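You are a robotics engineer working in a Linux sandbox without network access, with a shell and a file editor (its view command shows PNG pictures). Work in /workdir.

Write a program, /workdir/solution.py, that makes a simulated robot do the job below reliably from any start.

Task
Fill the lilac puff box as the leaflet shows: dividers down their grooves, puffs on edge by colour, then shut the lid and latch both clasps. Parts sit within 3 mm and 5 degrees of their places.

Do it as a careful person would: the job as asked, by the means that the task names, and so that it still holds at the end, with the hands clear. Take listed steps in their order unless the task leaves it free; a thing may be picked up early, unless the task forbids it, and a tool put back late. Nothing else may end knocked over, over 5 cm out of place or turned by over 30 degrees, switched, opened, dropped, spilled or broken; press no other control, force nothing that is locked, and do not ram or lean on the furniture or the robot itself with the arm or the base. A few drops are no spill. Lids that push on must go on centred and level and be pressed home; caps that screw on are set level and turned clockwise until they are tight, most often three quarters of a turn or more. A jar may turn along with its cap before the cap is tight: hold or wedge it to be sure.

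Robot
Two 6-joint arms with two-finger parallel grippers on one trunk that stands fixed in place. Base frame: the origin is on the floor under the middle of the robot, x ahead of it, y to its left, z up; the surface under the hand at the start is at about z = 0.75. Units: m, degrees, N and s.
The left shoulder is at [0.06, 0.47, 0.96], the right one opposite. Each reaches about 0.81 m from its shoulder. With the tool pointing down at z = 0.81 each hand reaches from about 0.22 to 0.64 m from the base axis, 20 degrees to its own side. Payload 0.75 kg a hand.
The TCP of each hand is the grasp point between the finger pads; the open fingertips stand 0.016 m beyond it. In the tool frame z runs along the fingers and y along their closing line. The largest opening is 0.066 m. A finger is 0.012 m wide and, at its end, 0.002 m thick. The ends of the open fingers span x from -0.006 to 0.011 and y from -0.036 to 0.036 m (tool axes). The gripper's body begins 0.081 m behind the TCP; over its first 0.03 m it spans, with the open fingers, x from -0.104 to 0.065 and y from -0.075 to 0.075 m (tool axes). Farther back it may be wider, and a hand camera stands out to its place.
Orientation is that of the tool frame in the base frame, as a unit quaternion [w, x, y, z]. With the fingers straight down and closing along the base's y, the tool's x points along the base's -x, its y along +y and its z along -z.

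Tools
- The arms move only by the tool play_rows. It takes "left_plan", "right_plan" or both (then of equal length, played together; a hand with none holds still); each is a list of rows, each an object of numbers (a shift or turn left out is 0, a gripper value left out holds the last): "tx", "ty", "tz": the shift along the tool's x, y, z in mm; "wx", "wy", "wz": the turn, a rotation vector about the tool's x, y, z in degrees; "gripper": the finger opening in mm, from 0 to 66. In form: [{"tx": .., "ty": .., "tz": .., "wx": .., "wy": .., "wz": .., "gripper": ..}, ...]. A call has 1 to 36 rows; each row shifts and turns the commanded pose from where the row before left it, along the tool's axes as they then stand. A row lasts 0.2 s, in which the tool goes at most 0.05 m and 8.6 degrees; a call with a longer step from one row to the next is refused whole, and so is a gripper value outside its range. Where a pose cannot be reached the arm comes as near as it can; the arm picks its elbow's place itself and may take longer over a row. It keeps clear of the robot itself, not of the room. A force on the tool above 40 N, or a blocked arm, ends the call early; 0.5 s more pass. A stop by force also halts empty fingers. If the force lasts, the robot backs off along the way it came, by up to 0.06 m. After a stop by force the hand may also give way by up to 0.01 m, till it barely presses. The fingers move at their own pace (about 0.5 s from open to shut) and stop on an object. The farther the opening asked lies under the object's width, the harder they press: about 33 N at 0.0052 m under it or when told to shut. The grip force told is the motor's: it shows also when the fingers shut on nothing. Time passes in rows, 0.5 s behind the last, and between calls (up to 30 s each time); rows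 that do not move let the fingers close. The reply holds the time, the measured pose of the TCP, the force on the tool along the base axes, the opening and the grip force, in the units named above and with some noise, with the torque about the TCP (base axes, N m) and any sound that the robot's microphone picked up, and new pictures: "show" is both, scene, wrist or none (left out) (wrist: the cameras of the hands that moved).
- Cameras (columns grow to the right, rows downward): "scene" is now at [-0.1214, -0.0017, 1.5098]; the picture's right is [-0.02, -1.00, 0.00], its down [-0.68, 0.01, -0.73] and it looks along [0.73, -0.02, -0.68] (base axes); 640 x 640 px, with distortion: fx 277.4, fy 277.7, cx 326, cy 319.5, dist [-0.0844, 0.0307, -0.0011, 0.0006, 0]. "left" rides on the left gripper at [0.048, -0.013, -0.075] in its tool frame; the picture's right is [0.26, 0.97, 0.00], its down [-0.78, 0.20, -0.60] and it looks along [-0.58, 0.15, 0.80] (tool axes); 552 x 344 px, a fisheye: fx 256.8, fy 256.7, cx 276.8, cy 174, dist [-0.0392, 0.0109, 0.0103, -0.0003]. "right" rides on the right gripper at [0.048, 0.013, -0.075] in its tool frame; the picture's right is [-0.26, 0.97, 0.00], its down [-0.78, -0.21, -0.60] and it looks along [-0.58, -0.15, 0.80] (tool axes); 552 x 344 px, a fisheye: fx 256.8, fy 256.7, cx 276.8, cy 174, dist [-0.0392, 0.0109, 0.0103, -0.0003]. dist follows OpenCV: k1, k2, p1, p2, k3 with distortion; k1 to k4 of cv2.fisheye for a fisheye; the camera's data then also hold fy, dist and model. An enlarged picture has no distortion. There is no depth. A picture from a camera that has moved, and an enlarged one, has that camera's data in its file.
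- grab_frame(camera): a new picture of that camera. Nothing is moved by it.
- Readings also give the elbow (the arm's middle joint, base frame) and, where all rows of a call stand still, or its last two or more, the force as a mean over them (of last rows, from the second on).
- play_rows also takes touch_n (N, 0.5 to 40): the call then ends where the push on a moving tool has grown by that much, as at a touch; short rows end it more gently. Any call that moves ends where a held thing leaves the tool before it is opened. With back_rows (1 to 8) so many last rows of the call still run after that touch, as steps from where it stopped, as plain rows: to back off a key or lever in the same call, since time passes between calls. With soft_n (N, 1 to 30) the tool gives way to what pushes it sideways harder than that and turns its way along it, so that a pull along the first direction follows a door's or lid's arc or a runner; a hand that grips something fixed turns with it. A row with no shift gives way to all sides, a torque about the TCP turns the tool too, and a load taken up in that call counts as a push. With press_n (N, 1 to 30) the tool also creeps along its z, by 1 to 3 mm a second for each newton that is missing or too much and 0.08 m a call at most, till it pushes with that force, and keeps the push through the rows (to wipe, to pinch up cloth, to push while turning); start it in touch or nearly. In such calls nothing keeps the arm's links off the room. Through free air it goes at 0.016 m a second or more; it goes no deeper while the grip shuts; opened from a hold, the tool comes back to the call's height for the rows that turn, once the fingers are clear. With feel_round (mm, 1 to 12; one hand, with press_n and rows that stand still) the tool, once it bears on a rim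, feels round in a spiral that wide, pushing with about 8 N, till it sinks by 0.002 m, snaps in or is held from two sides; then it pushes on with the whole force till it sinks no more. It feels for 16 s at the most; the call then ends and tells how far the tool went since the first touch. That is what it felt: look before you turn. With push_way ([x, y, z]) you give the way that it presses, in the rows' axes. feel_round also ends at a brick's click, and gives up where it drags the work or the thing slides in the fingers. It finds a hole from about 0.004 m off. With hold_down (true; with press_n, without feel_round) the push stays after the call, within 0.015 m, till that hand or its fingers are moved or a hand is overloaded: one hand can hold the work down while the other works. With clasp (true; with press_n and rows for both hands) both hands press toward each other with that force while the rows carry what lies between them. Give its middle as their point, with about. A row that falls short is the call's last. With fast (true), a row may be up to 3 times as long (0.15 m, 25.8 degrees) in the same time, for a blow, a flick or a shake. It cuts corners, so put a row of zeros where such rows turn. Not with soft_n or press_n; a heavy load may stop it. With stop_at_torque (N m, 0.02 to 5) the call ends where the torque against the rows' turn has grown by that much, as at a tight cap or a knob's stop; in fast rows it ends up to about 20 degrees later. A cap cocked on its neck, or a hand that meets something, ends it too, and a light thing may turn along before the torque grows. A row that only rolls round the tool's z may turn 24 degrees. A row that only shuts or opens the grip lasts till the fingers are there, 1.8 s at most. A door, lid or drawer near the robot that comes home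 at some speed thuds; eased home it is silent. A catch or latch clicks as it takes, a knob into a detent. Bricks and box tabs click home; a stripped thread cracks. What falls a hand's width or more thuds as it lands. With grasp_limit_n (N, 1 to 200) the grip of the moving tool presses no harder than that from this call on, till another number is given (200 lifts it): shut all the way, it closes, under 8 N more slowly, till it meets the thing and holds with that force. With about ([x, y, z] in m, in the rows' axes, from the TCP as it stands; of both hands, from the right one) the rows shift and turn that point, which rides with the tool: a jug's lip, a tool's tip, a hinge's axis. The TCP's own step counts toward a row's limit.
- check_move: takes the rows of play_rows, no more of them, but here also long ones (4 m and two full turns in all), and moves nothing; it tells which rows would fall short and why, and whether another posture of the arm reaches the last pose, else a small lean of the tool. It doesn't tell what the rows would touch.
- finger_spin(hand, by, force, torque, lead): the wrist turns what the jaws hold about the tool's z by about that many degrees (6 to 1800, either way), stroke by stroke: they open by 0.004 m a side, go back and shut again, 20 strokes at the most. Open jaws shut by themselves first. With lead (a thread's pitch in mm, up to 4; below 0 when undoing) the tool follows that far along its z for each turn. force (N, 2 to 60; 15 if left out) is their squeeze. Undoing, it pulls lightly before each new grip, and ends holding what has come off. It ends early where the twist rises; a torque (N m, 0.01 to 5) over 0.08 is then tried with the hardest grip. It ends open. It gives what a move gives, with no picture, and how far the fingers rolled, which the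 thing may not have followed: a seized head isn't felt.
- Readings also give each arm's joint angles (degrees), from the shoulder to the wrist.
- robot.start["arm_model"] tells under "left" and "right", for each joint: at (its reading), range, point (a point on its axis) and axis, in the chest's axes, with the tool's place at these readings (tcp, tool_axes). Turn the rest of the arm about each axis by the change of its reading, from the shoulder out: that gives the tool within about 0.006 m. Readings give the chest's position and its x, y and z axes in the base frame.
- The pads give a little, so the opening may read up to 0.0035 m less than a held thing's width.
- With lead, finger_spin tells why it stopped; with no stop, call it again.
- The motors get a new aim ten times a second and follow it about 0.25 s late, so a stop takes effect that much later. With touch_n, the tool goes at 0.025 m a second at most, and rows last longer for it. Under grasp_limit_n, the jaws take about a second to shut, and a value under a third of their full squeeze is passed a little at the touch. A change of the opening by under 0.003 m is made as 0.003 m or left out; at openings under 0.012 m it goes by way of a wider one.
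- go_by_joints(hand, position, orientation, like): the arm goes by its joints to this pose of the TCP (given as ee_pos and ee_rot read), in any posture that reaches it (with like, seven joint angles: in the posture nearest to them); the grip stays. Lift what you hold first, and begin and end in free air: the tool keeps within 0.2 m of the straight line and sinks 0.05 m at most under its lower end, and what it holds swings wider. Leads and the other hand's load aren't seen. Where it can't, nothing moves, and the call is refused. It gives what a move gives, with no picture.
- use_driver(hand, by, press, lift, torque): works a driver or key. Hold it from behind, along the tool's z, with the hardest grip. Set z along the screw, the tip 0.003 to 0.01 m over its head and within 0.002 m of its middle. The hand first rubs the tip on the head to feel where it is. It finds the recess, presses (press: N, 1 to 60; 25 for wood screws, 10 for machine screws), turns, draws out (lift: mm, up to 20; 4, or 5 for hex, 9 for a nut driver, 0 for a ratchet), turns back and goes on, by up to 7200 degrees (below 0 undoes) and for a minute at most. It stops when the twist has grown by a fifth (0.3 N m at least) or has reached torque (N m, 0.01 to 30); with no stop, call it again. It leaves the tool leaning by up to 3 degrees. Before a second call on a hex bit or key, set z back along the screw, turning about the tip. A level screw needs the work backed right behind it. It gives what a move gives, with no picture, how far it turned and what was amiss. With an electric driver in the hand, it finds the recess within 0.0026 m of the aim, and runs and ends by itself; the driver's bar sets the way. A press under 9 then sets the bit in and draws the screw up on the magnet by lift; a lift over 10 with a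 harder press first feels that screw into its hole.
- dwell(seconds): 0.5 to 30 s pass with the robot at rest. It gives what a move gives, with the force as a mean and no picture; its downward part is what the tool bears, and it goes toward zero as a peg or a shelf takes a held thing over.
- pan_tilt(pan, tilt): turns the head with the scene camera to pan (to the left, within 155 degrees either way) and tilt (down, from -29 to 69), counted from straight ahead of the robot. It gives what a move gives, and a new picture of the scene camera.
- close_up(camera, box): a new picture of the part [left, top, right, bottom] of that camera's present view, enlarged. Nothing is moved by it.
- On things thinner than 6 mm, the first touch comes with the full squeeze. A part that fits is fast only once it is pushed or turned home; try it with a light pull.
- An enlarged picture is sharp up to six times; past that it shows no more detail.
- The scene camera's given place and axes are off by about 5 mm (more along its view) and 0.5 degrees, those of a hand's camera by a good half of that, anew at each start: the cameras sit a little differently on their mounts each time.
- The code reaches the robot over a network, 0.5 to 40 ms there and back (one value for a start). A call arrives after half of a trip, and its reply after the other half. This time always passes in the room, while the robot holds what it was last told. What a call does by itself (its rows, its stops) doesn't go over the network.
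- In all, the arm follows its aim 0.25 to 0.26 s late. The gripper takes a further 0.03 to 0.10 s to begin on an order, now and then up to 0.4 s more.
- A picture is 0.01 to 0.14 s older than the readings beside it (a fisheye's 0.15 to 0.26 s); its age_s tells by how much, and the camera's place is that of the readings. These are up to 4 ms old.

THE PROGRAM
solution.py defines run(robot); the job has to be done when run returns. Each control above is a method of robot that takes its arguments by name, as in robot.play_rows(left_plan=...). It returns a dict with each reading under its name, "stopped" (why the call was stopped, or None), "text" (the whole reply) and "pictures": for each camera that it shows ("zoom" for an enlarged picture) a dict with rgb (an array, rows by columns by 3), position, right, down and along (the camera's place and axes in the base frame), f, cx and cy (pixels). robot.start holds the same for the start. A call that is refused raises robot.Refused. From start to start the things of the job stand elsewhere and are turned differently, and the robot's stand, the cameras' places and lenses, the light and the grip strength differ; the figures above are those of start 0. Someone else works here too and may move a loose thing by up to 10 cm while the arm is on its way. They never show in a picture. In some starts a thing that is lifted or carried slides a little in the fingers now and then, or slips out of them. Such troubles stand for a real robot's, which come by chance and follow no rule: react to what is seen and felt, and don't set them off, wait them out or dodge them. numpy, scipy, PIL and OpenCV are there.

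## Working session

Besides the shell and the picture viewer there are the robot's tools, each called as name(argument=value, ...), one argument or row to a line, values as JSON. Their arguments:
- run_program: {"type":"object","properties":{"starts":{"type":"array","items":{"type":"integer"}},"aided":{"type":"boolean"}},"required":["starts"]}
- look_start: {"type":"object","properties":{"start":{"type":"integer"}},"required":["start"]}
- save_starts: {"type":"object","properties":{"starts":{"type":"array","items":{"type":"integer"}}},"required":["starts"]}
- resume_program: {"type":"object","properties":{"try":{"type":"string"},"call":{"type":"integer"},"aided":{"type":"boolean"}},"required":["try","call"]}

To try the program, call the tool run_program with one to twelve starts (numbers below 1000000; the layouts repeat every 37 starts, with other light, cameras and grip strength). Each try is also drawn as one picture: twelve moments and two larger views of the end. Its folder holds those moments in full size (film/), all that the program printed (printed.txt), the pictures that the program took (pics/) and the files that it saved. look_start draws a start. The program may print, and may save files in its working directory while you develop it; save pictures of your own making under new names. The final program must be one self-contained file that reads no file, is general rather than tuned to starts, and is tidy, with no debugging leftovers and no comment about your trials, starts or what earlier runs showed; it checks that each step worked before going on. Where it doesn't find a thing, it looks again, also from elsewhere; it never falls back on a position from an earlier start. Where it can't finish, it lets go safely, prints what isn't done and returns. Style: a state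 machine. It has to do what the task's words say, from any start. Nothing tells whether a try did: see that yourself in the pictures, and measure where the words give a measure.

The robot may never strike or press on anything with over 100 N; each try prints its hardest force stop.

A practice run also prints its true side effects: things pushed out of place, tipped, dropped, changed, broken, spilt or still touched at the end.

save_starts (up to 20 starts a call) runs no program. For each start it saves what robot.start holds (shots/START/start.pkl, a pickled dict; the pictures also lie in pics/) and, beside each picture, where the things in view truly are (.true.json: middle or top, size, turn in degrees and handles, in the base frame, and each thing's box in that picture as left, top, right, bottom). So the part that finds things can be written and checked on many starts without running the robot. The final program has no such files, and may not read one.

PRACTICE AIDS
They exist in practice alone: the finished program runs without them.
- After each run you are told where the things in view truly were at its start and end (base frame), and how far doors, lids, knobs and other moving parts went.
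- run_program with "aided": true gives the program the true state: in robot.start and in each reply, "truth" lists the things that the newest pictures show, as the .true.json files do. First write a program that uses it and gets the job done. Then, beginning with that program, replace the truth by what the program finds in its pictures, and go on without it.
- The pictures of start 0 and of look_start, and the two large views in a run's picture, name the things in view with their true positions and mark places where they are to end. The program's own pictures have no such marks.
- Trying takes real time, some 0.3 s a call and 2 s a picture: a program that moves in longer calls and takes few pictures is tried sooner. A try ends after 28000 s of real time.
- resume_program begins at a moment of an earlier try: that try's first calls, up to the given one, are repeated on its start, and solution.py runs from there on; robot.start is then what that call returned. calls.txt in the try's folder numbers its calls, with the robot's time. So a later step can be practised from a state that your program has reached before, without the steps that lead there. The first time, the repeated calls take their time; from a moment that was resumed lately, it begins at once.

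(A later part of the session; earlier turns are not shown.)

run_program(
  starts=[500,501,502,503,504,505,506,507,508,509,510,511],
  aided=true,
)

```text
start 500: the program ran to its end; ended at 1012 s after 705 calls; force stops 0; side effects: none; picture: runs/063_start500/film.png
truly, at the start (base frame, m): lilac puff box middle [0.369, 0.115, 0.779], turned -96.0 degrees; divider middle [0.436, 0.503, 0.785], turned -82.0 degrees; divider middle [0.442, 0.465, 0.785], turned -82.0 degrees; divider middle [0.447, 0.427, 0.785], turned -82.0 degrees; divider middle [0.453, 0.39, 0.785], turned -82.0 degrees; divider middle [0.458, 0.352, 0.785], turned -82.0 degrees; brown cushion puff middle [0.426, -0.136, 0.785], turned -15.0 degrees; brown cushion puff middle [0.461, -0.308, 0.785], turned -15.0 degrees; purple cushion puff middle [0.321, -0.215, 0.785], turned -15.0 degrees; purple cushion puff middle [0.489, -0.208, 0.785], turned -15.0 degrees; pink cushion puff middle [0.384, -0.287, 0.785], turned -15.0 degrees; pink cushion puff middle [0.349, -0.115, 0.785], turned -15.0 degrees; yellow cushion puff middle [0.412, -0.186, 0.785], turned -15.0 degrees; yellow cushion puff middle [0.475, -0.258, 0.785], turned -15.0 degrees; green cushion puff middle [0.335, -0.165, 0.785], turned -15.0 degrees; green cushion puff middle [0.398, -0.237, 0.785], turned -15.0 degrees
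truly, at the end (base frame, m): lilac puff box middle [0.374, 0.106, 0.779], turned -98.0 degrees; divider middle [0.388, 0.192, 0.781], turned -98.0 degrees; divider middle [0.383, 0.149, 0.781], turned -98.0 degrees; divider middle [0.376, 0.106, 0.781], turned -98.0 degrees; divider middle [0.37, 0.062, 0.781], turned -98.0 degrees; divider middle [0.364, 0.018, 0.781], turned -98.0 degrees; brown cushion puff middle [0.388, 0.205, 0.781], turned -8.0 degrees; brown cushion puff middle [0.393, 0.221, 0.781], turned -8.0 degrees; purple cushion puff middle [0.383, 0.162, 0.781], turned -8.0 degrees; purple cushion puff middle [0.386, 0.179, 0.781], turned -8.0 degrees; pink cushion puff middle [0.38, 0.136, 0.781], turned -8.0 degrees; pink cushion puff middle [0.378, 0.118, 0.781], turned -8.0 degrees; yellow cushion puff middle [0.371, 0.074, 0.781], turned -9.0 degrees; yellow cushion puff middle [0.374, 0.092, 0.781], turned -8.0 degrees; green cushion puff middle [0.367, 0.048, 0.781], turned -9.0 degrees; green cushion puff middle [0.364, 0.031, 0.781], turned -8.0 degrees
Trouble: no clasp shows at the front of the box
Trouble: no clasp shows at the front of the box
Done: the box is filled, shut and latched.
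Done score: n 15 worst P1 2.3 P0 2.2 P9 1.8 yaw 1

start 501: the program ran to its end; ended at 1134 s after 781 calls; force stops 0; side effects: none; picture: runs/063_start501/film.png
truly, at the start (base frame, m): lilac puff box middle [0.405, 0.067, 0.779], turned -90.0 degrees; divider middle [0.464, 0.465, 0.785], turned -89.0 degrees; divider middle [0.464, 0.427, 0.785], turned -89.0 degrees; divider middle [0.464, 0.389, 0.785], turned -89.0 degrees; divider middle [0.465, 0.351, 0.785], turned -89.0 degrees; divider middle [0.465, 0.313, 0.785], turned -89.0 degrees; brown cushion puff middle [0.41, -0.149, 0.785], turned 10.0 degrees; brown cushion puff middle [0.516, -0.289, 0.785], turned 10.0 degrees; purple cushion puff middle [0.349, -0.265, 0.785], turned 10.0 degrees; purple cushion puff middle [0.498, -0.186, 0.785], turned 10.0 degrees; pink cushion puff middle [0.437, -0.302, 0.785], turned 10.0 degrees; pink cushion puff middle [0.332, -0.162, 0.785], turned 10.0 degrees; yellow cushion puff middle [0.419, -0.2, 0.785], turned 10.0 degrees; yellow cushion puff middle [0.507, -0.237, 0.785], turned 10.0 degrees; green cushion puff middle [0.34, -0.213, 0.785], turned 10.0 degrees; green cushion puff middle [0.428, -0.251, 0.785], turned 10.0 degrees
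truly, at the end (base frame, m): lilac puff box middle [0.41, 0.057, 0.779], turned -94.0 degrees; divider middle [0.418, 0.145, 0.781], turned -94.0 degrees; divider middle [0.415, 0.101, 0.781], turned -94.0 degrees; divider middle [0.413, 0.058, 0.781], turned -94.0 degrees; divider middle [0.41, 0.013, 0.781], turned -94.0 degrees; divider middle [0.406, -0.03, 0.781], turned -94.0 degrees; brown cushion puff middle [0.419, 0.159, 0.781], turned -4.0 degrees; brown cushion puff middle [0.419, 0.177, 0.781], turned -4.0 degrees; purple cushion puff middle [0.416, 0.115, 0.781], turned -5.0 degrees; purple cushion puff middle [0.417, 0.133, 0.781], turned -4.0 degrees; pink cushion puff middle [0.415, 0.088, 0.781], turned -4.0 degrees; pink cushion puff middle [0.414, 0.07, 0.781], turned -4.0 degrees; yellow cushion puff middle [0.411, 0.026, 0.781], turned -4.0 degrees; yellow cushion puff middle [0.411, 0.043, 0.781], turned -4.0 degrees; green cushion puff middle [0.409, 0.0, 0.781], turned -4.0 degrees; green cushion puff middle [0.407, -0.018, 0.781], turned -4.0 degrees
Trouble: the purple puff has left the fingers
Done: the box is filled, shut and latched.
Done score: n 15 worst P0 1.7 P2 1.2 D2 1.2 yaw 1

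start 502: the program ran to its end; ended at 1221 s after 860 calls; force stops 0; side effects: none; picture: runs/063_start502/film.png
truly, at the start (base frame, m): lilac puff box middle [0.389, 0.175, 0.779], turned -94.0 degrees; divider middle [0.431, 0.539, 0.785], turned -85.0 degrees; divider middle [0.434, 0.501, 0.785], turned -85.0 degrees; divider middle [0.437, 0.463, 0.785], turned -85.0 degrees; divider middle [0.44, 0.425, 0.785], turned -85.0 degrees; divider middle [0.443, 0.387, 0.785], turned -85.0 degrees; brown cushion puff middle [0.344, -0.088, 0.785], turned 25.0 degrees; brown cushion puff middle [0.482, -0.196, 0.785], turned 25.0 degrees; purple cushion puff middle [0.315, -0.215, 0.785], turned 25.0 degrees; purple cushion puff middle [0.438, -0.101, 0.785], turned 25.0 degrees; pink cushion puff middle [0.409, -0.229, 0.785], turned 25.0 degrees; pink cushion puff middle [0.271, -0.121, 0.785], turned 25.0 degrees; yellow cushion puff middle [0.366, -0.135, 0.785], turned 25.0 degrees; yellow cushion puff middle [0.46, -0.149, 0.785], turned 25.0 degrees; green cushion puff middle [0.293, -0.168, 0.785], turned 25.0 degrees; green cushion puff middle [0.387, -0.182, 0.785], turned 25.0 degrees
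truly, at the end (base frame, m): lilac puff box middle [0.403, 0.15, 0.779], turned -96.0 degrees; divider middle [0.415, 0.236, 0.781], turned -96.0 degrees; divider middle [0.41, 0.193, 0.781], turned -97.0 degrees; divider middle [0.405, 0.149, 0.781], turned -96.0 degrees; divider middle [0.4, 0.106, 0.781], turned -97.0 degrees; divider middle [0.396, 0.062, 0.781], turned -96.0 degrees; brown cushion puff middle [0.416, 0.249, 0.781], turned -7.0 degrees; brown cushion puff middle [0.417, 0.267, 0.781], turned -7.0 degrees; purple cushion puff middle [0.412, 0.206, 0.781], turned -7.0 degrees; purple cushion puff middle [0.414, 0.224, 0.781], turned -7.0 degrees; pink cushion puff middle [0.408, 0.18, 0.781], turned -6.0 degrees; pink cushion puff middle [0.407, 0.162, 0.781], turned -6.0 degrees; yellow cushion puff middle [0.4, 0.119, 0.781], turned -7.0 degrees; yellow cushion puff middle [0.401, 0.137, 0.781], turned -7.0 degrees; green cushion puff middle [0.395, 0.074, 0.781], turned -6.0 degrees; green cushion puff middle [0.397, 0.091, 0.781], turned 173.0 degrees
Trouble: the green puff has left the fingers
Trouble: the green puff has left the fingers
Done: the box is filled, shut and latched.
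Done score: n 15 worst P6 2.7 P8 2.5 P9 2.2 yaw 1

start 503: the program ran to its end; ended at 990 s after 712 calls; force stops 0; side effects: none; picture: runs/063_start503/film.png
truly, at the start (base frame, m): lilac puff box middle [0.354, 0.113, 0.779], turned -80.0 degrees; divider middle [0.476, 0.48, 0.785], turned -127.0 degrees; divider middle [0.452, 0.45, 0.785], turned -127.0 degrees; divider middle [0.429, 0.419, 0.785], turned -127.0 degrees; divider middle [0.406, 0.389, 0.785], turned -127.0 degrees; divider middle [0.383, 0.359, 0.785], turned -127.0 degrees; brown cushion puff middle [0.383, -0.114, 0.785], turned -18.0 degrees; brown cushion puff middle [0.409, -0.287, 0.785], turned -18.0 degrees; purple cushion puff middle [0.274, -0.187, 0.785], turned -18.0 degrees; purple cushion puff middle [0.442, -0.188, 0.785], turned -18.0 degrees; pink cushion puff middle [0.333, -0.262, 0.785], turned -18.0 degrees; pink cushion puff middle [0.307, -0.088, 0.785], turned -18.0 degrees; yellow cushion puff middle [0.366, -0.163, 0.785], turned -18.0 degrees; yellow cushion puff middle [0.426, -0.238, 0.785], turned -18.0 degrees; green cushion puff middle [0.29, -0.138, 0.785], turned -18.0 degrees; green cushion puff middle [0.35, -0.212, 0.785], turned -18.0 degrees
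truly, at the end (base frame, m): lilac puff box middle [0.358, 0.127, 0.779], turned -73.0 degrees; divider middle [0.335, 0.211, 0.781], turned -73.0 degrees; divider middle [0.348, 0.169, 0.781], turned -72.0 degrees; divider middle [0.361, 0.127, 0.781], turned -73.0 degrees; divider middle [0.374, 0.085, 0.781], turned -73.0 degrees; divider middle [0.387, 0.044, 0.781], turned -73.0 degrees; brown cushion puff middle [0.33, 0.224, 0.781], turned 18.0 degrees; brown cushion puff middle [0.325, 0.24, 0.781], turned 17.0 degrees; purple cushion puff middle [0.343, 0.182, 0.781], turned 17.0 degrees; purple cushion puff middle [0.338, 0.198, 0.781], turned 17.0 degrees; pink cushion puff middle [0.351, 0.157, 0.781], turned 18.0 degrees; pink cushion puff middle [0.356, 0.14, 0.781], turned 17.0 degrees; yellow cushion puff middle [0.37, 0.097, 0.781], turned 17.0 degrees; yellow cushion puff middle [0.364, 0.115, 0.781], turned 17.0 degrees; green cushion puff middle [0.377, 0.072, 0.781], turned 18.0 degrees; green cushion puff middle [0.382, 0.055, 0.781], turned 17.0 degrees
Done: the box is filled, shut and latched.
Done score: n 15 worst P9 1.1 P7 1.1 D0 0.9 yaw 1

start 504: the program ran to its end; ended at 1081 s after 793 calls; force stops 0; side effects: none; picture: runs/063_start504/film.png
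truly, at the start (base frame, m): lilac puff box middle [0.431, 0.037, 0.779], turned -105.0 degrees; divider middle [0.437, 0.448, 0.785], turned -96.0 degrees; divider middle [0.433, 0.41, 0.785], turned -96.0 degrees; divider middle [0.429, 0.372, 0.785], turned -96.0 degrees; divider middle [0.426, 0.334, 0.785], turned -96.0 degrees; divider middle [0.422, 0.297, 0.785], turned -96.0 degrees; brown cushion puff middle [0.409, -0.173, 0.785], turned 3.0 degrees; brown cushion puff middle [0.498, -0.324, 0.785], turned 3.0 degrees; purple cushion puff middle [0.335, -0.281, 0.785], turned 3.0 degrees; purple cushion puff middle [0.492, -0.22, 0.785], turned 3.0 degrees; pink cushion puff middle [0.418, -0.329, 0.785], turned 3.0 degrees; pink cushion puff middle [0.329, -0.177, 0.785], turned 3.0 degrees; yellow cushion puff middle [0.412, -0.225, 0.785], turned 3.0 degrees; yellow cushion puff middle [0.495, -0.272, 0.785], turned 3.0 degrees; green cushion puff middle [0.332, -0.229, 0.785], turned 3.0 degrees; green cushion puff middle [0.415, -0.277, 0.785], turned 3.0 degrees
truly, at the end (base frame, m): lilac puff box middle [0.435, 0.025, 0.779], turned -111.0 degrees; divider middle [0.468, 0.106, 0.781], turned -111.0 degrees; divider middle [0.452, 0.065, 0.781], turned -111.0 degrees; divider middle [0.437, 0.024, 0.781], turned -111.0 degrees; divider middle [0.421, -0.017, 0.781], turned -111.0 degrees; divider middle [0.406, -0.058, 0.781], turned -111.0 degrees; brown cushion puff middle [0.473, 0.121, 0.781], turned -21.0 degrees; brown cushion puff middle [0.479, 0.137, 0.781], turned -21.0 degrees; purple cushion puff middle [0.458, 0.078, 0.781], turned -21.0 degrees; purple cushion puff middle [0.464, 0.095, 0.781], turned -21.0 degrees; pink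 cushion puff middle [0.449, 0.054, 0.781], turned -21.0 degrees; pink cushion puff middle [0.443, 0.037, 0.781], turned -21.0 degrees; yellow cushion puff middle [0.425, -0.005, 0.781], turned -21.0 degrees; yellow cushion puff middle [0.43, 0.011, 0.781], turned -22.0 degrees; green cushion puff middle [0.416, -0.03, 0.781], turned -21.0 degrees; green cushion puff middle [0.408, -0.047, 0.781], turned -21.0 degrees
Done: the box is filled, shut and latched.
Done score: n 15 worst P9 2.7 P6 2.4 P1 2.2 yaw 1

start 505: the program ran to its end; ended at 1085 s after 791 calls; force stops 0; side effects: none; picture: runs/063_start505/film.png
truly, at the start (base frame, m): lilac puff box middle [0.373, 0.09, 0.779], turned -79.0 degrees; divider middle [0.384, 0.438, 0.785], turned -89.0 degrees; divider middle [0.384, 0.4, 0.785], turned -89.0 degrees; divider middle [0.384, 0.362, 0.785], turned -89.0 degrees; divider middle [0.385, 0.324, 0.785], turned -89.0 degrees; divider middle [0.385, 0.286, 0.785], turned -89.0 degrees; brown cushion puff middle [0.419, -0.157, 0.785], turned -15.0 degrees; brown cushion puff middle [0.457, -0.329, 0.785], turned -15.0 degrees; purple cushion puff middle [0.315, -0.237, 0.785], turned -15.0 degrees; purple cushion puff middle [0.483, -0.228, 0.785], turned -15.0 degrees; pink cushion puff middle [0.379, -0.308, 0.785], turned -15.0 degrees; pink cushion puff middle [0.342, -0.137, 0.785], turned -15.0 degrees; yellow cushion puff middle [0.406, -0.208, 0.785], turned -15.0 degrees; yellow cushion puff middle [0.47, -0.278, 0.785], turned -15.0 degrees; green cushion puff middle [0.329, -0.187, 0.785], turned -15.0 degrees; green cushion puff middle [0.393, -0.258, 0.785], turned -15.0 degrees
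truly, at the end (base frame, m): lilac puff box middle [0.382, 0.106, 0.779], turned -73.0 degrees; divider middle [0.358, 0.189, 0.781], turned -73.0 degrees; divider middle [0.371, 0.148, 0.781], turned -73.0 degrees; divider middle [0.384, 0.106, 0.781], turned -73.0 degrees; divider middle [0.397, 0.064, 0.781], turned -73.0 degrees; divider middle [0.41, 0.023, 0.781], turned -73.0 degrees; brown cushion puff middle [0.353, 0.203, 0.781], turned 17.0 degrees; brown cushion puff middle [0.348, 0.219, 0.781], turned 17.0 degrees; purple cushion puff middle [0.367, 0.161, 0.781], turned 17.0 degrees; purple cushion puff middle [0.362, 0.177, 0.781], turned 18.0 degrees; pink cushion puff middle [0.375, 0.135, 0.781], turned 17.0 degrees; pink cushion puff middle [0.381, 0.118, 0.781], turned 17.0 degrees; yellow cushion puff middle [0.392, 0.076, 0.781], turned 17.0 degrees; yellow cushion puff middle [0.388, 0.093, 0.781], turned 17.0 degrees; green cushion puff middle [0.4, 0.05, 0.781], turned 18.0 degrees; green cushion puff middle [0.405, 0.035, 0.781], turned 18.0 degrees
Done: the box is filled, shut and latched.
Done score: n 15 worst P8 2.0 P7 1.5 P9 1.3 yaw 1

start 506: the program ran to its end; ended at 1284 s after 918 calls; force stops 0; side effects: none; picture: runs/063_start506/film.png
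truly, at the start (base frame, m): lilac puff box middle [0.518, 0.149, 0.779], turned -84.0 degrees; divider middle [0.556, 0.535, 0.785], turned -115.0 degrees; divider middle [0.54, 0.501, 0.785], turned -115.0 degrees; divider middle [0.524, 0.467, 0.785], turned -115.0 degrees; divider middle [0.508, 0.432, 0.785], turned -115.0 degrees; divider middle [0.491, 0.398, 0.785], turned -115.0 degrees; brown cushion puff middle [0.476, -0.066, 0.785], turned -5.0 degrees; brown cushion puff middle [0.541, -0.229, 0.785], turned -5.0 degrees; purple cushion puff middle [0.386, -0.162, 0.785], turned -5.0 degrees; purple cushion puff middle [0.551, -0.125, 0.785], turned -5.0 degrees; pink cushion puff middle [0.461, -0.221, 0.785], turned -5.0 degrees; pink cushion puff middle [0.396, -0.058, 0.785], turned -5.0 degrees; yellow cushion puff middle [0.471, -0.117, 0.785], turned -5.0 degrees; yellow cushion puff middle [0.546, -0.177, 0.785], turned -5.0 degrees; green cushion puff middle [0.391, -0.11, 0.785], turned -5.0 degrees; green cushion puff middle [0.466, -0.169, 0.785], turned -5.0 degrees
truly, at the end (base frame, m): lilac puff box middle [0.539, 0.132, 0.779], turned -88.0 degrees; divider middle [0.538, 0.22, 0.781], turned -88.0 degrees; divider middle [0.54, 0.176, 0.781], turned -88.0 degrees; divider middle [0.541, 0.132, 0.781], turned -88.0 degrees; divider middle [0.543, 0.088, 0.781], turned -88.0 degrees; divider middle [0.545, 0.044, 0.781], turned -88.0 degrees; brown cushion puff middle [0.534, 0.234, 0.781], turned 2.0 degrees; brown cushion puff middle [0.533, 0.252, 0.781], turned 1.0 degrees; purple cushion puff middle [0.536, 0.192, 0.781], turned 2.0 degrees; purple cushion puff middle [0.536, 0.209, 0.781], turned 1.0 degrees; pink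 cushion puff middle [0.539, 0.163, 0.781], turned 1.0 degrees; pink cushion puff middle [0.538, 0.145, 0.781], turned 1.0 degrees; yellow cushion puff middle [0.54, 0.098, 0.781], turned 0.0 degrees; yellow cushion puff middle [0.539, 0.117, 0.781], turned 1.0 degrees; green cushion puff middle [0.544, 0.054, 0.78], turned 0.0 degrees; green cushion puff middle [0.541, 0.071, 0.781], turned 0.0 degrees
Done: the box is filled, shut and latched.
Done score: n 15 worst P8 4.6 P3 4.1 P7 4.0 yaw 2

start 507: the program ran to its end; ended at 977 s after 706 calls; force stops 1, the hardest at 43 N; side effects: none; picture: runs/063_start507/film.png
truly, at the start (base frame, m): lilac puff box middle [0.352, -0.03, 0.779], turned -76.0 degrees; divider middle [0.432, 0.37, 0.785], turned -88.0 degrees; divider middle [0.433, 0.332, 0.785], turned -88.0 degrees; divider middle [0.434, 0.294, 0.785], turned -88.0 degrees; divider middle [0.435, 0.256, 0.785], turned -88.0 degrees; divider middle [0.436, 0.219, 0.785], turned -88.0 degrees; brown cushion puff middle [0.353, -0.267, 0.785], turned 21.0 degrees; brown cushion puff middle [0.483, -0.385, 0.785], turned 21.0 degrees; purple cushion puff middle [0.315, -0.393, 0.785], turned 21.0 degrees; purple cushion puff middle [0.446, -0.287, 0.785], turned 21.0 degrees; pink cushion puff middle [0.408, -0.413, 0.785], turned 21.0 degrees; pink cushion puff middle [0.278, -0.295, 0.785], turned 21.0 degrees; yellow cushion puff middle [0.371, -0.316, 0.785], turned 21.0 degrees; yellow cushion puff middle [0.465, -0.336, 0.785], turned 21.0 degrees; green cushion puff middle [0.297, -0.344, 0.785], turned 21.0 degrees; green cushion puff middle [0.39, -0.364, 0.785], turned 21.0 degrees
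truly, at the end (base frame, m): lilac puff box middle [0.356, -0.004, 0.779], turned -71.0 degrees; divider middle [0.329, 0.08, 0.781], turned -71.0 degrees; divider middle [0.344, 0.038, 0.781], turned -71.0 degrees; divider middle [0.358, -0.003, 0.781], turned -71.0 degrees; divider middle [0.373, -0.045, 0.781], turned -71.0 degrees; divider middle [0.387, -0.086, 0.781], turned -71.0 degrees; brown cushion puff middle [0.319, 0.108, 0.781], turned 19.0 degrees; brown cushion puff middle [0.325, 0.092, 0.781], turned 20.0 degrees; purple cushion puff middle [0.331, 0.068, 0.781], turned 20.0 degrees; purple cushion puff middle [0.34, 0.051, 0.781], turned 20.0 degrees; pink cushion puff middle [0.353, 0.008, 0.781], turned 20.0 degrees; pink cushion puff middle [0.348, 0.026, 0.781], turned -160.0 degrees; yellow cushion puff middle [0.361, -0.016, 0.781], turned 19.0 degrees; yellow cushion puff middle [0.368, -0.032, 0.781], turned 19.0 degrees; green cushion puff middle [0.376, -0.057, 0.781], turned 19.0 degrees; green cushion puff middle [0.381, -0.074, 0.781], turned 19.0 degrees
Trouble: the pink puff has left the fingers
Done: the box is filled, shut and latched.
Done score: n 15 worst P2 2.5 P9 1.7 P6 1.4 yaw 1

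start 508: the program ran to its end; ended at 257 s after 174 calls; force stops 0; side effects: none; picture: runs/063_start508/film.png
truly, at the start (base frame, m): lilac puff box middle [0.479, 0.048, 0.779], turned -67.0 degrees; divider middle [0.508, 0.426, 0.785], turned -96.0 degrees; divider middle [0.503, 0.388, 0.785], turned -96.0 degrees; divider middle [0.499, 0.351, 0.785], turned -96.0 degrees; divider middle [0.495, 0.313, 0.785], turned -96.0 degrees; divider middle [0.491, 0.275, 0.785], turned -96.0 degrees; brown cushion puff middle [0.461, -0.193, 0.785], turned -9.0 degrees; brown cushion puff middle [0.515, -0.359, 0.785], turned -9.0 degrees; purple cushion puff middle [0.365, -0.283, 0.785], turned -9.0 degrees; purple cushion puff middle [0.532, -0.257, 0.785], turned -9.0 degrees; pink cushion puff middle [0.436, -0.347, 0.785], turned -9.0 degrees; pink cushion puff middle [0.382, -0.18, 0.785], turned -9.0 degrees; yellow cushion puff middle [0.453, -0.244, 0.785], turned -9.0 degrees; yellow cushion puff middle [0.523, -0.308, 0.785], turned -9.0 degrees; green cushion puff middle [0.374, -0.232, 0.785], turned -9.0 degrees; green cushion puff middle [0.444, -0.296, 0.785], turned -9.0 degrees
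truly, at the end (base frame, m): lilac puff box middle [0.481, 0.048, 0.779], turned -69.0 degrees; divider middle [0.507, 0.426, 0.785], turned -97.0 degrees; divider middle [0.503, 0.388, 0.785], turned -97.0 degrees; divider middle [0.499, 0.351, 0.785], turned -97.0 degrees; divider middle [0.605, 0.375, 0.751], turned -178.0 degrees; divider middle [0.515, -0.033, 0.781], turned -69.0 degrees; brown cushion puff middle [0.461, -0.193, 0.785], turned -9.0 degrees; brown cushion puff middle [0.515, -0.359, 0.785], turned -9.0 degrees; purple cushion puff middle [0.365, -0.283, 0.785], turned -9.0 degrees; purple cushion puff middle [0.532, -0.257, 0.785], turned -9.0 degrees; pink cushion puff middle [0.436, -0.347, 0.785], turned -9.0 degrees; pink cushion puff middle [0.382, -0.18, 0.785], turned -9.0 degrees; yellow cushion puff middle [0.453, -0.244, 0.785], turned -9.0 degrees; yellow cushion puff middle [0.523, -0.308, 0.785], turned -9.0 degrees; green cushion puff middle [0.374, -0.232, 0.785], turned -9.0 degrees; green cushion puff middle [0.444, -0.296, 0.785], turned -9.0 degrees
Giving up: setting in divider 2 has failed 8 times
Not done: 4 dividers to set in, 12 puffs to set in place, 1 lid to shut, 2 clasps to latch
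Done score: n 15 worst P1 506.9 P5 410.3 P3 397.3 yaw 30

start 509: the program ran to its end; ended at 1162 s after 831 calls; force stops 0; side effects: none; picture: runs/063_start509/film.png
truly, at the start (base frame, m): lilac puff box middle [0.46, 0.022, 0.779], turned -68.0 degrees; divider middle [0.493, 0.379, 0.785], turned -123.0 degrees; divider middle [0.472, 0.348, 0.785], turned -123.0 degrees; divider middle [0.451, 0.316, 0.785], turned -123.0 degrees; divider middle [0.43, 0.284, 0.785], turned -123.0 degrees; divider middle [0.409, 0.253, 0.785], turned -123.0 degrees; brown cushion puff middle [0.469, -0.204, 0.785], turned -9.0 degrees; brown cushion puff middle [0.522, -0.371, 0.785], turned -9.0 degrees; purple cushion puff middle [0.373, -0.293, 0.785], turned -9.0 degrees; purple cushion puff middle [0.539, -0.268, 0.785], turned -9.0 degrees; pink cushion puff middle [0.444, -0.358, 0.785], turned -9.0 degrees; pink cushion puff middle [0.39, -0.191, 0.785], turned -9.0 degrees; yellow cushion puff middle [0.46, -0.255, 0.785], turned -9.0 degrees; yellow cushion puff middle [0.531, -0.319, 0.785], turned -9.0 degrees; green cushion puff middle [0.381, -0.242, 0.785], turned -9.0 degrees; green cushion puff middle [0.452, -0.306, 0.785], turned -9.0 degrees
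truly, at the end (base frame, m): lilac puff box middle [0.46, 0.042, 0.779], turned -65.0 degrees; divider middle [0.424, 0.122, 0.781], turned -65.0 degrees; divider middle [0.463, 0.043, 0.781], turned -65.0 degrees; divider middle [0.443, 0.082, 0.781], turned -65.0 degrees; divider middle [0.481, 0.004, 0.781], turned -65.0 degrees; divider middle [0.5, -0.036, 0.781], turned -65.0 degrees; brown cushion puff middle [0.416, 0.132, 0.781], turned 25.0 degrees; brown cushion puff middle [0.408, 0.149, 0.781], turned 25.0 degrees; purple cushion puff middle [0.436, 0.093, 0.781], turned 25.0 degrees; purple cushion puff middle [0.427, 0.11, 0.781], turned 26.0 degrees; pink cushion puff middle [0.446, 0.071, 0.781], turned 24.0 degrees; pink cushion puff middle [0.454, 0.054, 0.781], turned 25.0 degrees; yellow cushion puff middle [0.467, 0.032, 0.781], turned 26.0 degrees; yellow cushion puff middle [0.474, 0.014, 0.781], turned 26.0 degrees; green cushion puff middle [0.486, -0.01, 0.781], turned 25.0 degrees; green cushion puff middle [0.493, -0.025, 0.781], turned 26.0 degrees
Done: the box is filled, shut and latched.
Done score: n 15 worst P1 2.9 P4 2.6 P0 2.6 yaw 2

start 510: the program ran to its end; ended at 1340 s after 965 calls; force stops 0; side effects: none; picture: runs/063_start510/film.png
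truly, at the start (base frame, m): lilac puff box middle [0.394, 0.126, 0.779], turned -63.0 degrees; divider middle [0.374, 0.487, 0.785], turned -96.0 degrees; divider middle [0.37, 0.449, 0.785], turned -96.0 degrees; divider middle [0.366, 0.411, 0.785], turned -96.0 degrees; divider middle [0.362, 0.373, 0.785], turned -96.0 degrees; divider middle [0.359, 0.336, 0.785], turned -96.0 degrees; brown cushion puff middle [0.375, -0.105, 0.785], turned -15.0 degrees; brown cushion puff middle [0.412, -0.277, 0.785], turned -15.0 degrees; purple cushion puff middle [0.271, -0.184, 0.785], turned -15.0 degrees; purple cushion puff middle [0.439, -0.176, 0.785], turned -15.0 degrees; pink cushion puff middle [0.335, -0.256, 0.785], turned -15.0 degrees; pink cushion puff middle [0.298, -0.084, 0.785], turned -15.0 degrees; yellow cushion puff middle [0.362, -0.155, 0.785], turned -15.0 degrees; yellow cushion puff middle [0.425, -0.226, 0.785], turned -15.0 degrees; green cushion puff middle [0.285, -0.134, 0.785], turned -15.0 degrees; green cushion puff middle [0.348, -0.205, 0.785], turned -15.0 degrees
truly, at the end (base frame, m): lilac puff box middle [0.385, 0.153, 0.779], turned -59.0 degrees; divider middle [0.342, 0.229, 0.781], turned -58.0 degrees; divider middle [0.364, 0.191, 0.781], turned -58.0 degrees; divider middle [0.387, 0.154, 0.781], turned -58.0 degrees; divider middle [0.41, 0.116, 0.781], turned -58.0 degrees; divider middle [0.433, 0.079, 0.781], turned -58.0 degrees; brown cushion puff middle [0.332, 0.239, 0.781], turned 31.0 degrees; brown cushion puff middle [0.324, 0.254, 0.781], turned 31.0 degrees; purple cushion puff middle [0.356, 0.203, 0.781], turned 32.0 degrees; purple cushion puff middle [0.347, 0.217, 0.781], turned 32.0 degrees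; pink cushion puff middle [0.37, 0.181, 0.781], turned 32.0 degrees; pink cushion puff middle [0.381, 0.165, 0.781], turned 32.0 degrees; yellow cushion puff middle [0.402, 0.127, 0.781], turned 31.0 degrees; yellow cushion puff middle [0.393, 0.142, 0.781], turned 32.0 degrees; green cushion puff middle [0.416, 0.105, 0.781], turned 30.0 degrees; green cushion puff middle [0.425, 0.089, 0.781], turned 32.0 degrees
Done: the box is filled, shut and latched.
Done score: n 15 worst P1 2.8 P0 1.9 P2 1.4 yaw 1

start 511: the program ran to its end; ended at 1191 s after 853 calls; force stops 0; side effects: none; picture: runs/063_start511/film.png
truly, at the start (base frame, m): lilac puff box middle [0.416, 0.003, 0.779], turned -80.0 degrees; divider middle [0.455, 0.363, 0.785], turned -96.0 degrees; divider middle [0.451, 0.325, 0.785], turned -96.0 degrees; divider middle [0.447, 0.287, 0.785], turned -96.0 degrees; divider middle [0.443, 0.25, 0.785], turned -96.0 degrees; divider middle [0.439, 0.212, 0.785], turned -96.0 degrees; brown cushion puff middle [0.362, -0.225, 0.785], turned -11.0 degrees; brown cushion puff middle [0.41, -0.394, 0.785], turned -11.0 degrees; purple cushion puff middle [0.263, -0.311, 0.785], turned -11.0 degrees; purple cushion puff middle [0.43, -0.292, 0.785], turned -11.0 degrees; pink cushion puff middle [0.331, -0.378, 0.785], turned -11.0 degrees; pink cushion puff middle [0.283, -0.21, 0.785], turned -11.0 degrees; yellow cushion puff middle [0.352, -0.276, 0.785], turned -11.0 degrees; yellow cushion puff middle [0.42, -0.343, 0.785], turned -11.0 degrees; green cushion puff middle [0.273, -0.261, 0.785], turned -11.0 degrees; green cushion puff middle [0.341, -0.327, 0.785], turned -11.0 degrees
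truly, at the end (base frame, m): lilac puff box middle [0.435, -0.004, 0.779], turned -85.0 degrees; divider middle [0.43, 0.083, 0.781], turned -85.0 degrees; divider middle [0.434, 0.04, 0.781], turned -85.0 degrees; divider middle [0.437, -0.004, 0.781], turned -85.0 degrees; divider middle [0.441, -0.047, 0.781], turned -85.0 degrees; divider middle [0.444, -0.091, 0.781], turned -85.0 degrees; brown cushion puff middle [0.427, 0.096, 0.781], turned 5.0 degrees; brown cushion puff middle [0.426, 0.114, 0.781], turned 5.0 degrees; purple cushion puff middle [0.431, 0.054, 0.781], turned 4.0 degrees; purple cushion puff middle [0.429, 0.07, 0.781], turned 5.0 degrees; pink cushion puff middle [0.437, 0.009, 0.781], turned 7.0 degrees; pink cushion puff middle [0.435, 0.027, 0.781], turned 6.0 degrees; yellow cushion puff middle [0.439, -0.017, 0.781], turned 5.0 degrees; yellow cushion puff middle [0.44, -0.035, 0.781], turned 5.0 degrees; green cushion puff middle [0.441, -0.061, 0.781], turned 5.0 degrees; green cushion puff middle [0.443, -0.079, 0.781], turned 5.0 degrees
Trouble: the box is not where it was
Done: the box is filled, shut and latched.
Done score: n 15 worst P1 2.3 P2 2.3 P3 1.7 yaw 2
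```

```bash
cd /workdir && python t73.py 063 | cut -c1-75; for d in runs/063_start50[2469] runs/063_start51[01] runs/063_start500; do echo $d; grep -h "TRACE" $d/out.txt | sed -e 's/tilt 0//' | uniq; done
```

```text
063/500 0 l 10 box   9  -4 dP  -0.5 drift   15  -8 click 63/3 63/5 63/4 62/
063/500 1 r 10 box   7   7 dP  -0.1 drift    6   9 click 63/2 61/4 61/7 61/
063/501 0 l 10 box   8  -4 dP   0.0 drift   13  -8 click 63/2 62/6 62/5 62/
063/501 1 r 10 box   6   5 dP  -0.2 drift    8   8 click 63/2 63/2 62/6 61/
063/502 0 l 10 box  10  -4 dP  -0.1 drift   14  -5 click 63/3 61/3 61/4 61/
063/502 1 l 10 box  11 -10 dP  -1.0 drift   12  -9 click 63/2 61/12 61/7 61
063/503 0 l 10 box   4   1 dP  -0.1 drift    5  -5 click 63/2 60/11 60/8 63
063/503 1 r 10 box   7   4 dP  -0.8 drift   11   7 click 63/3 62/4 62/4 62/
063/504 0 l 10 box  10  -5 dP   0.1 drift   15  -4 click 62/1 61/3 61/6 61/
063/504 1 r 10 box   4   2 dP  -0.1 drift    2   4 click 63/2 63/4 62/6 62/
063/505 0 l 10 box   4   0 dP  -0.2 drift    4  -4 click 63/3 63/4 63/3 63/
063/505 1 r 10 box   8   5 dP  -0.2 drift   11   5 click 61/0 59/5 58/6 58/
063/506 0 l 10 box  12  -2 dP  -1.6 drift   15  -8 click 62/0 60/4 60/4 60/
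063/506 1 l 10 box   8  -4 dP  -1.1 drift   12  -9 click 62/2 61/13 61/6 61
063/507 0 l 10 box   1   0 dP   0.0 drift    2  -3 click 63/3 63/5 62/5 62/
063/507 1 r 10 box  12  12 dP  -0.4 drift   14   6 click 63/2 62/0 62/0 z 5
063/509 0 l 10 box   7  -2 dP  -2.0 drift    3  -3 click 63/2 63/4 63/4 63/
063/509 1 r 10 box   9   7 dP  -0.1 drift   12   4 click 62/1 61/4 61/3 61/
063/510 0 l 10 box   3   2 dP  -0.3 drift    3  -4 click 63/3 63/4 63/5 63/
063/510 1 r 10 box   8   7 dP  -0.5 drift   14   5 click 62/0 61/3 61/3 61/
063/511 0 l 10 box   9  -6 dP  -0.7 drift   11 -10 click 63/2 62/3 62/5 62/
063/511 1 r 10 box   9   5 dP  -0.4 drift   13   7 click 63/1 61/10 61/5 60
runs/063_start502
TRACE shut_lid box [383. 179. 779.] -3.3  div 0.7 puffs -1 0 2 2 1 1 -0 1 0 0 mean 0.6
TRACE latch box [382. 164. 779.] -7.2  div 0.7 puffs 0 1 1 2 1 2 -0 1 0 0 mean 0.9
TRACE latch box [392. 160. 779.] -8.2  div 0.2 puffs -1 1 1 2 1 1 -1 -1 -1 -0 mean 0.3
TRACE latch box [403. 150. 779.] -6.3  div 0.2 puffs -1 -0 1 1 -0 1 -3 -2 -2 -2 mean -0.7
TRACE finish box [403. 150. 779.] -6.3  div 0.2 puffs -1 -0 1 1 -0 1 -3 -2 -2 -2 mean -0.7
runs/063_start504
TRACE shut_lid box [423.  42. 779.] -16.1  div 0.3 puffs -1 -0 0 0 1 1 -0 0 2 1 mean 0.3
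TRACE latch box [421.  28. 779.] -20.6  div 1.2 puffs 0 0 1 1 2 2 0 1 2 0 mean 1.0
TRACE latch box [431.  23. 779.] -21.2  div 0.5 puffs 0 0 1 1 2 1 -1 0 0 -1 mean 0.4
TRACE latch box [435.  25. 779.] -20.7  div -0.1 puffs -1 -1 0 1 1 1 -2 -1 -0 -2 mean -0.3
TRACE finish box [435.  25. 779.] -20.7  div -0.1 puffs -1 -1 0 1 1 1 -2 -1 -0 -2 mean -0.3
runs/063_start506
TRACE shut_lid box [513. 152. 779.] 6.6  div 0.8 puffs 0 0 1 -0 2 0 0 1 1 2 mean 0.9
TRACE latch box [519. 138. 779.] 1.6  div 0.5 puffs 0 -0 -0 -0 2 0 1 1 1 2 mean 0.6
TRACE latch box [531. 136. 779.] 1.0  div 0.1 puffs -2 -2 -2 -2 -1 -2 -1 -1 -1 -1 mean -1.4
TRACE latch box [539. 132. 779.] 2.2  div 0.3 puffs -3 -3 -2 -3 -1 -3 -3 -2 -2 -0 mean -2.3
TRACE finish box [539. 132. 779.] 2.2  div 0.3 puffs -3 -3 -2 -3 -1 -3 -3 -2 -2 -0 mean -2.3
runs/063_start509
TRACE shut_lid box [447.  22. 779.] 19.5  div 0.7 puffs -0 -1 0 2 0 0 2 0 2 1 mean 0.6
TRACE latch box [444.  37. 779.] 24.8  div 0.5 puffs 1 -0 1 2 0 -0 1 -0 1 -0 mean 0.5
TRACE latch box [451.  35. 779.] 23.5  div 1.0 puffs -2 -2 -2 -1 -2 -1 1 -1 -0 0 mean -1.0
TRACE latch box [460.  42. 779.] 25.7  div 0.3 puffs -2 -3 -2 -2 -2 -2 -0 -2 -1 -1 mean -1.8
TRACE finish box [460.  42. 779.] 25.7  div 0.3 puffs -2 -3 -2 -2 -2 -2 -0 -2 -1 -1 mean -1.8
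runs/063_start510
TRACE shut_lid box [383. 127. 779.] 26.2  div 0.4 puffs -2 -2 -0 -1 1 2 0 0 0 -0 mean -0.2
TRACE latch box [374. 144. 779.] 31.3  div 0.8 puffs -0 -1 0 0 1 2 0 0 1 0 mean 0.4
TRACE latch box [377. 146. 779.] 30.4  div 0.3 puffs -2 -2 -0 -0 0 1 -0 -1 0 -0 mean -0.4
TRACE latch box [385. 153. 779.] 31.3  div 0.2 puffs -2 -3 -1 -1 -0 1 -1 -1 -1 -1 mean -1.0
TRACE finish box [385. 153. 779.] 31.3  div 0.2 puffs -2 -3 -1 -1 -0 1 -1 -1 -1 -1 mean -1.0
runs/063_start511
TRACE shut_lid box [413.   9. 779.] 9.4  div 0.3 puffs 0 0 0 -1 1 2 2 1 -0 -0 mean 0.6
TRACE latch box [417.  -3. 779.] 5.4  div 0.3 puffs 1 0 -0 0 1 2 2 1 -0 -0 mean 0.7
TRACE latch box [426.  -9. 779.] 3.8  div 0.1 puffs -1 -1 -1 -1 -0 1 1 1 0 -0 mean -0.2
TRACE latch box [435.  -4. 779.] 4.6  div 0.1 puffs -2 -2 -2 -1 0 1 1 0 -1 -0 mean -0.6
TRACE finish box [435.  -4. 779.] 4.6  div 0.1 puffs -2 -2 -2 -1 0 1 1 0 -1 -0 mean -0.6
runs/063_start500
TRACE shut_lid box [359. 117. 779.] -4.4  div 0.9 puffs 2 0 1 -1 1 2 1 1 0 1 mean 0.9
TRACE latch box [358. 103. 779.] -8.3  div 1.2 puffs 2 0 1 -0 1 2 1 1 1 1 mean 1.0
TRACE latch box [367.  99. 779.] -8.9  div 0.5 puffs 1 -2 -1 -1 0 1 0 -0 -0 -0 mean -0.2
TRACE latch box [374. 106. 779.] -8.0  div 0.2 puffs 1 -2 -0 -1 -0 0 -0 -1 -1 -2 mean -0.6
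TRACE finish box [374. 106. 779.] -8.0  div 0.2 puffs 1 -2 -0 -1 -0 0 -0 -1 -1 -2 mean -0.6
```

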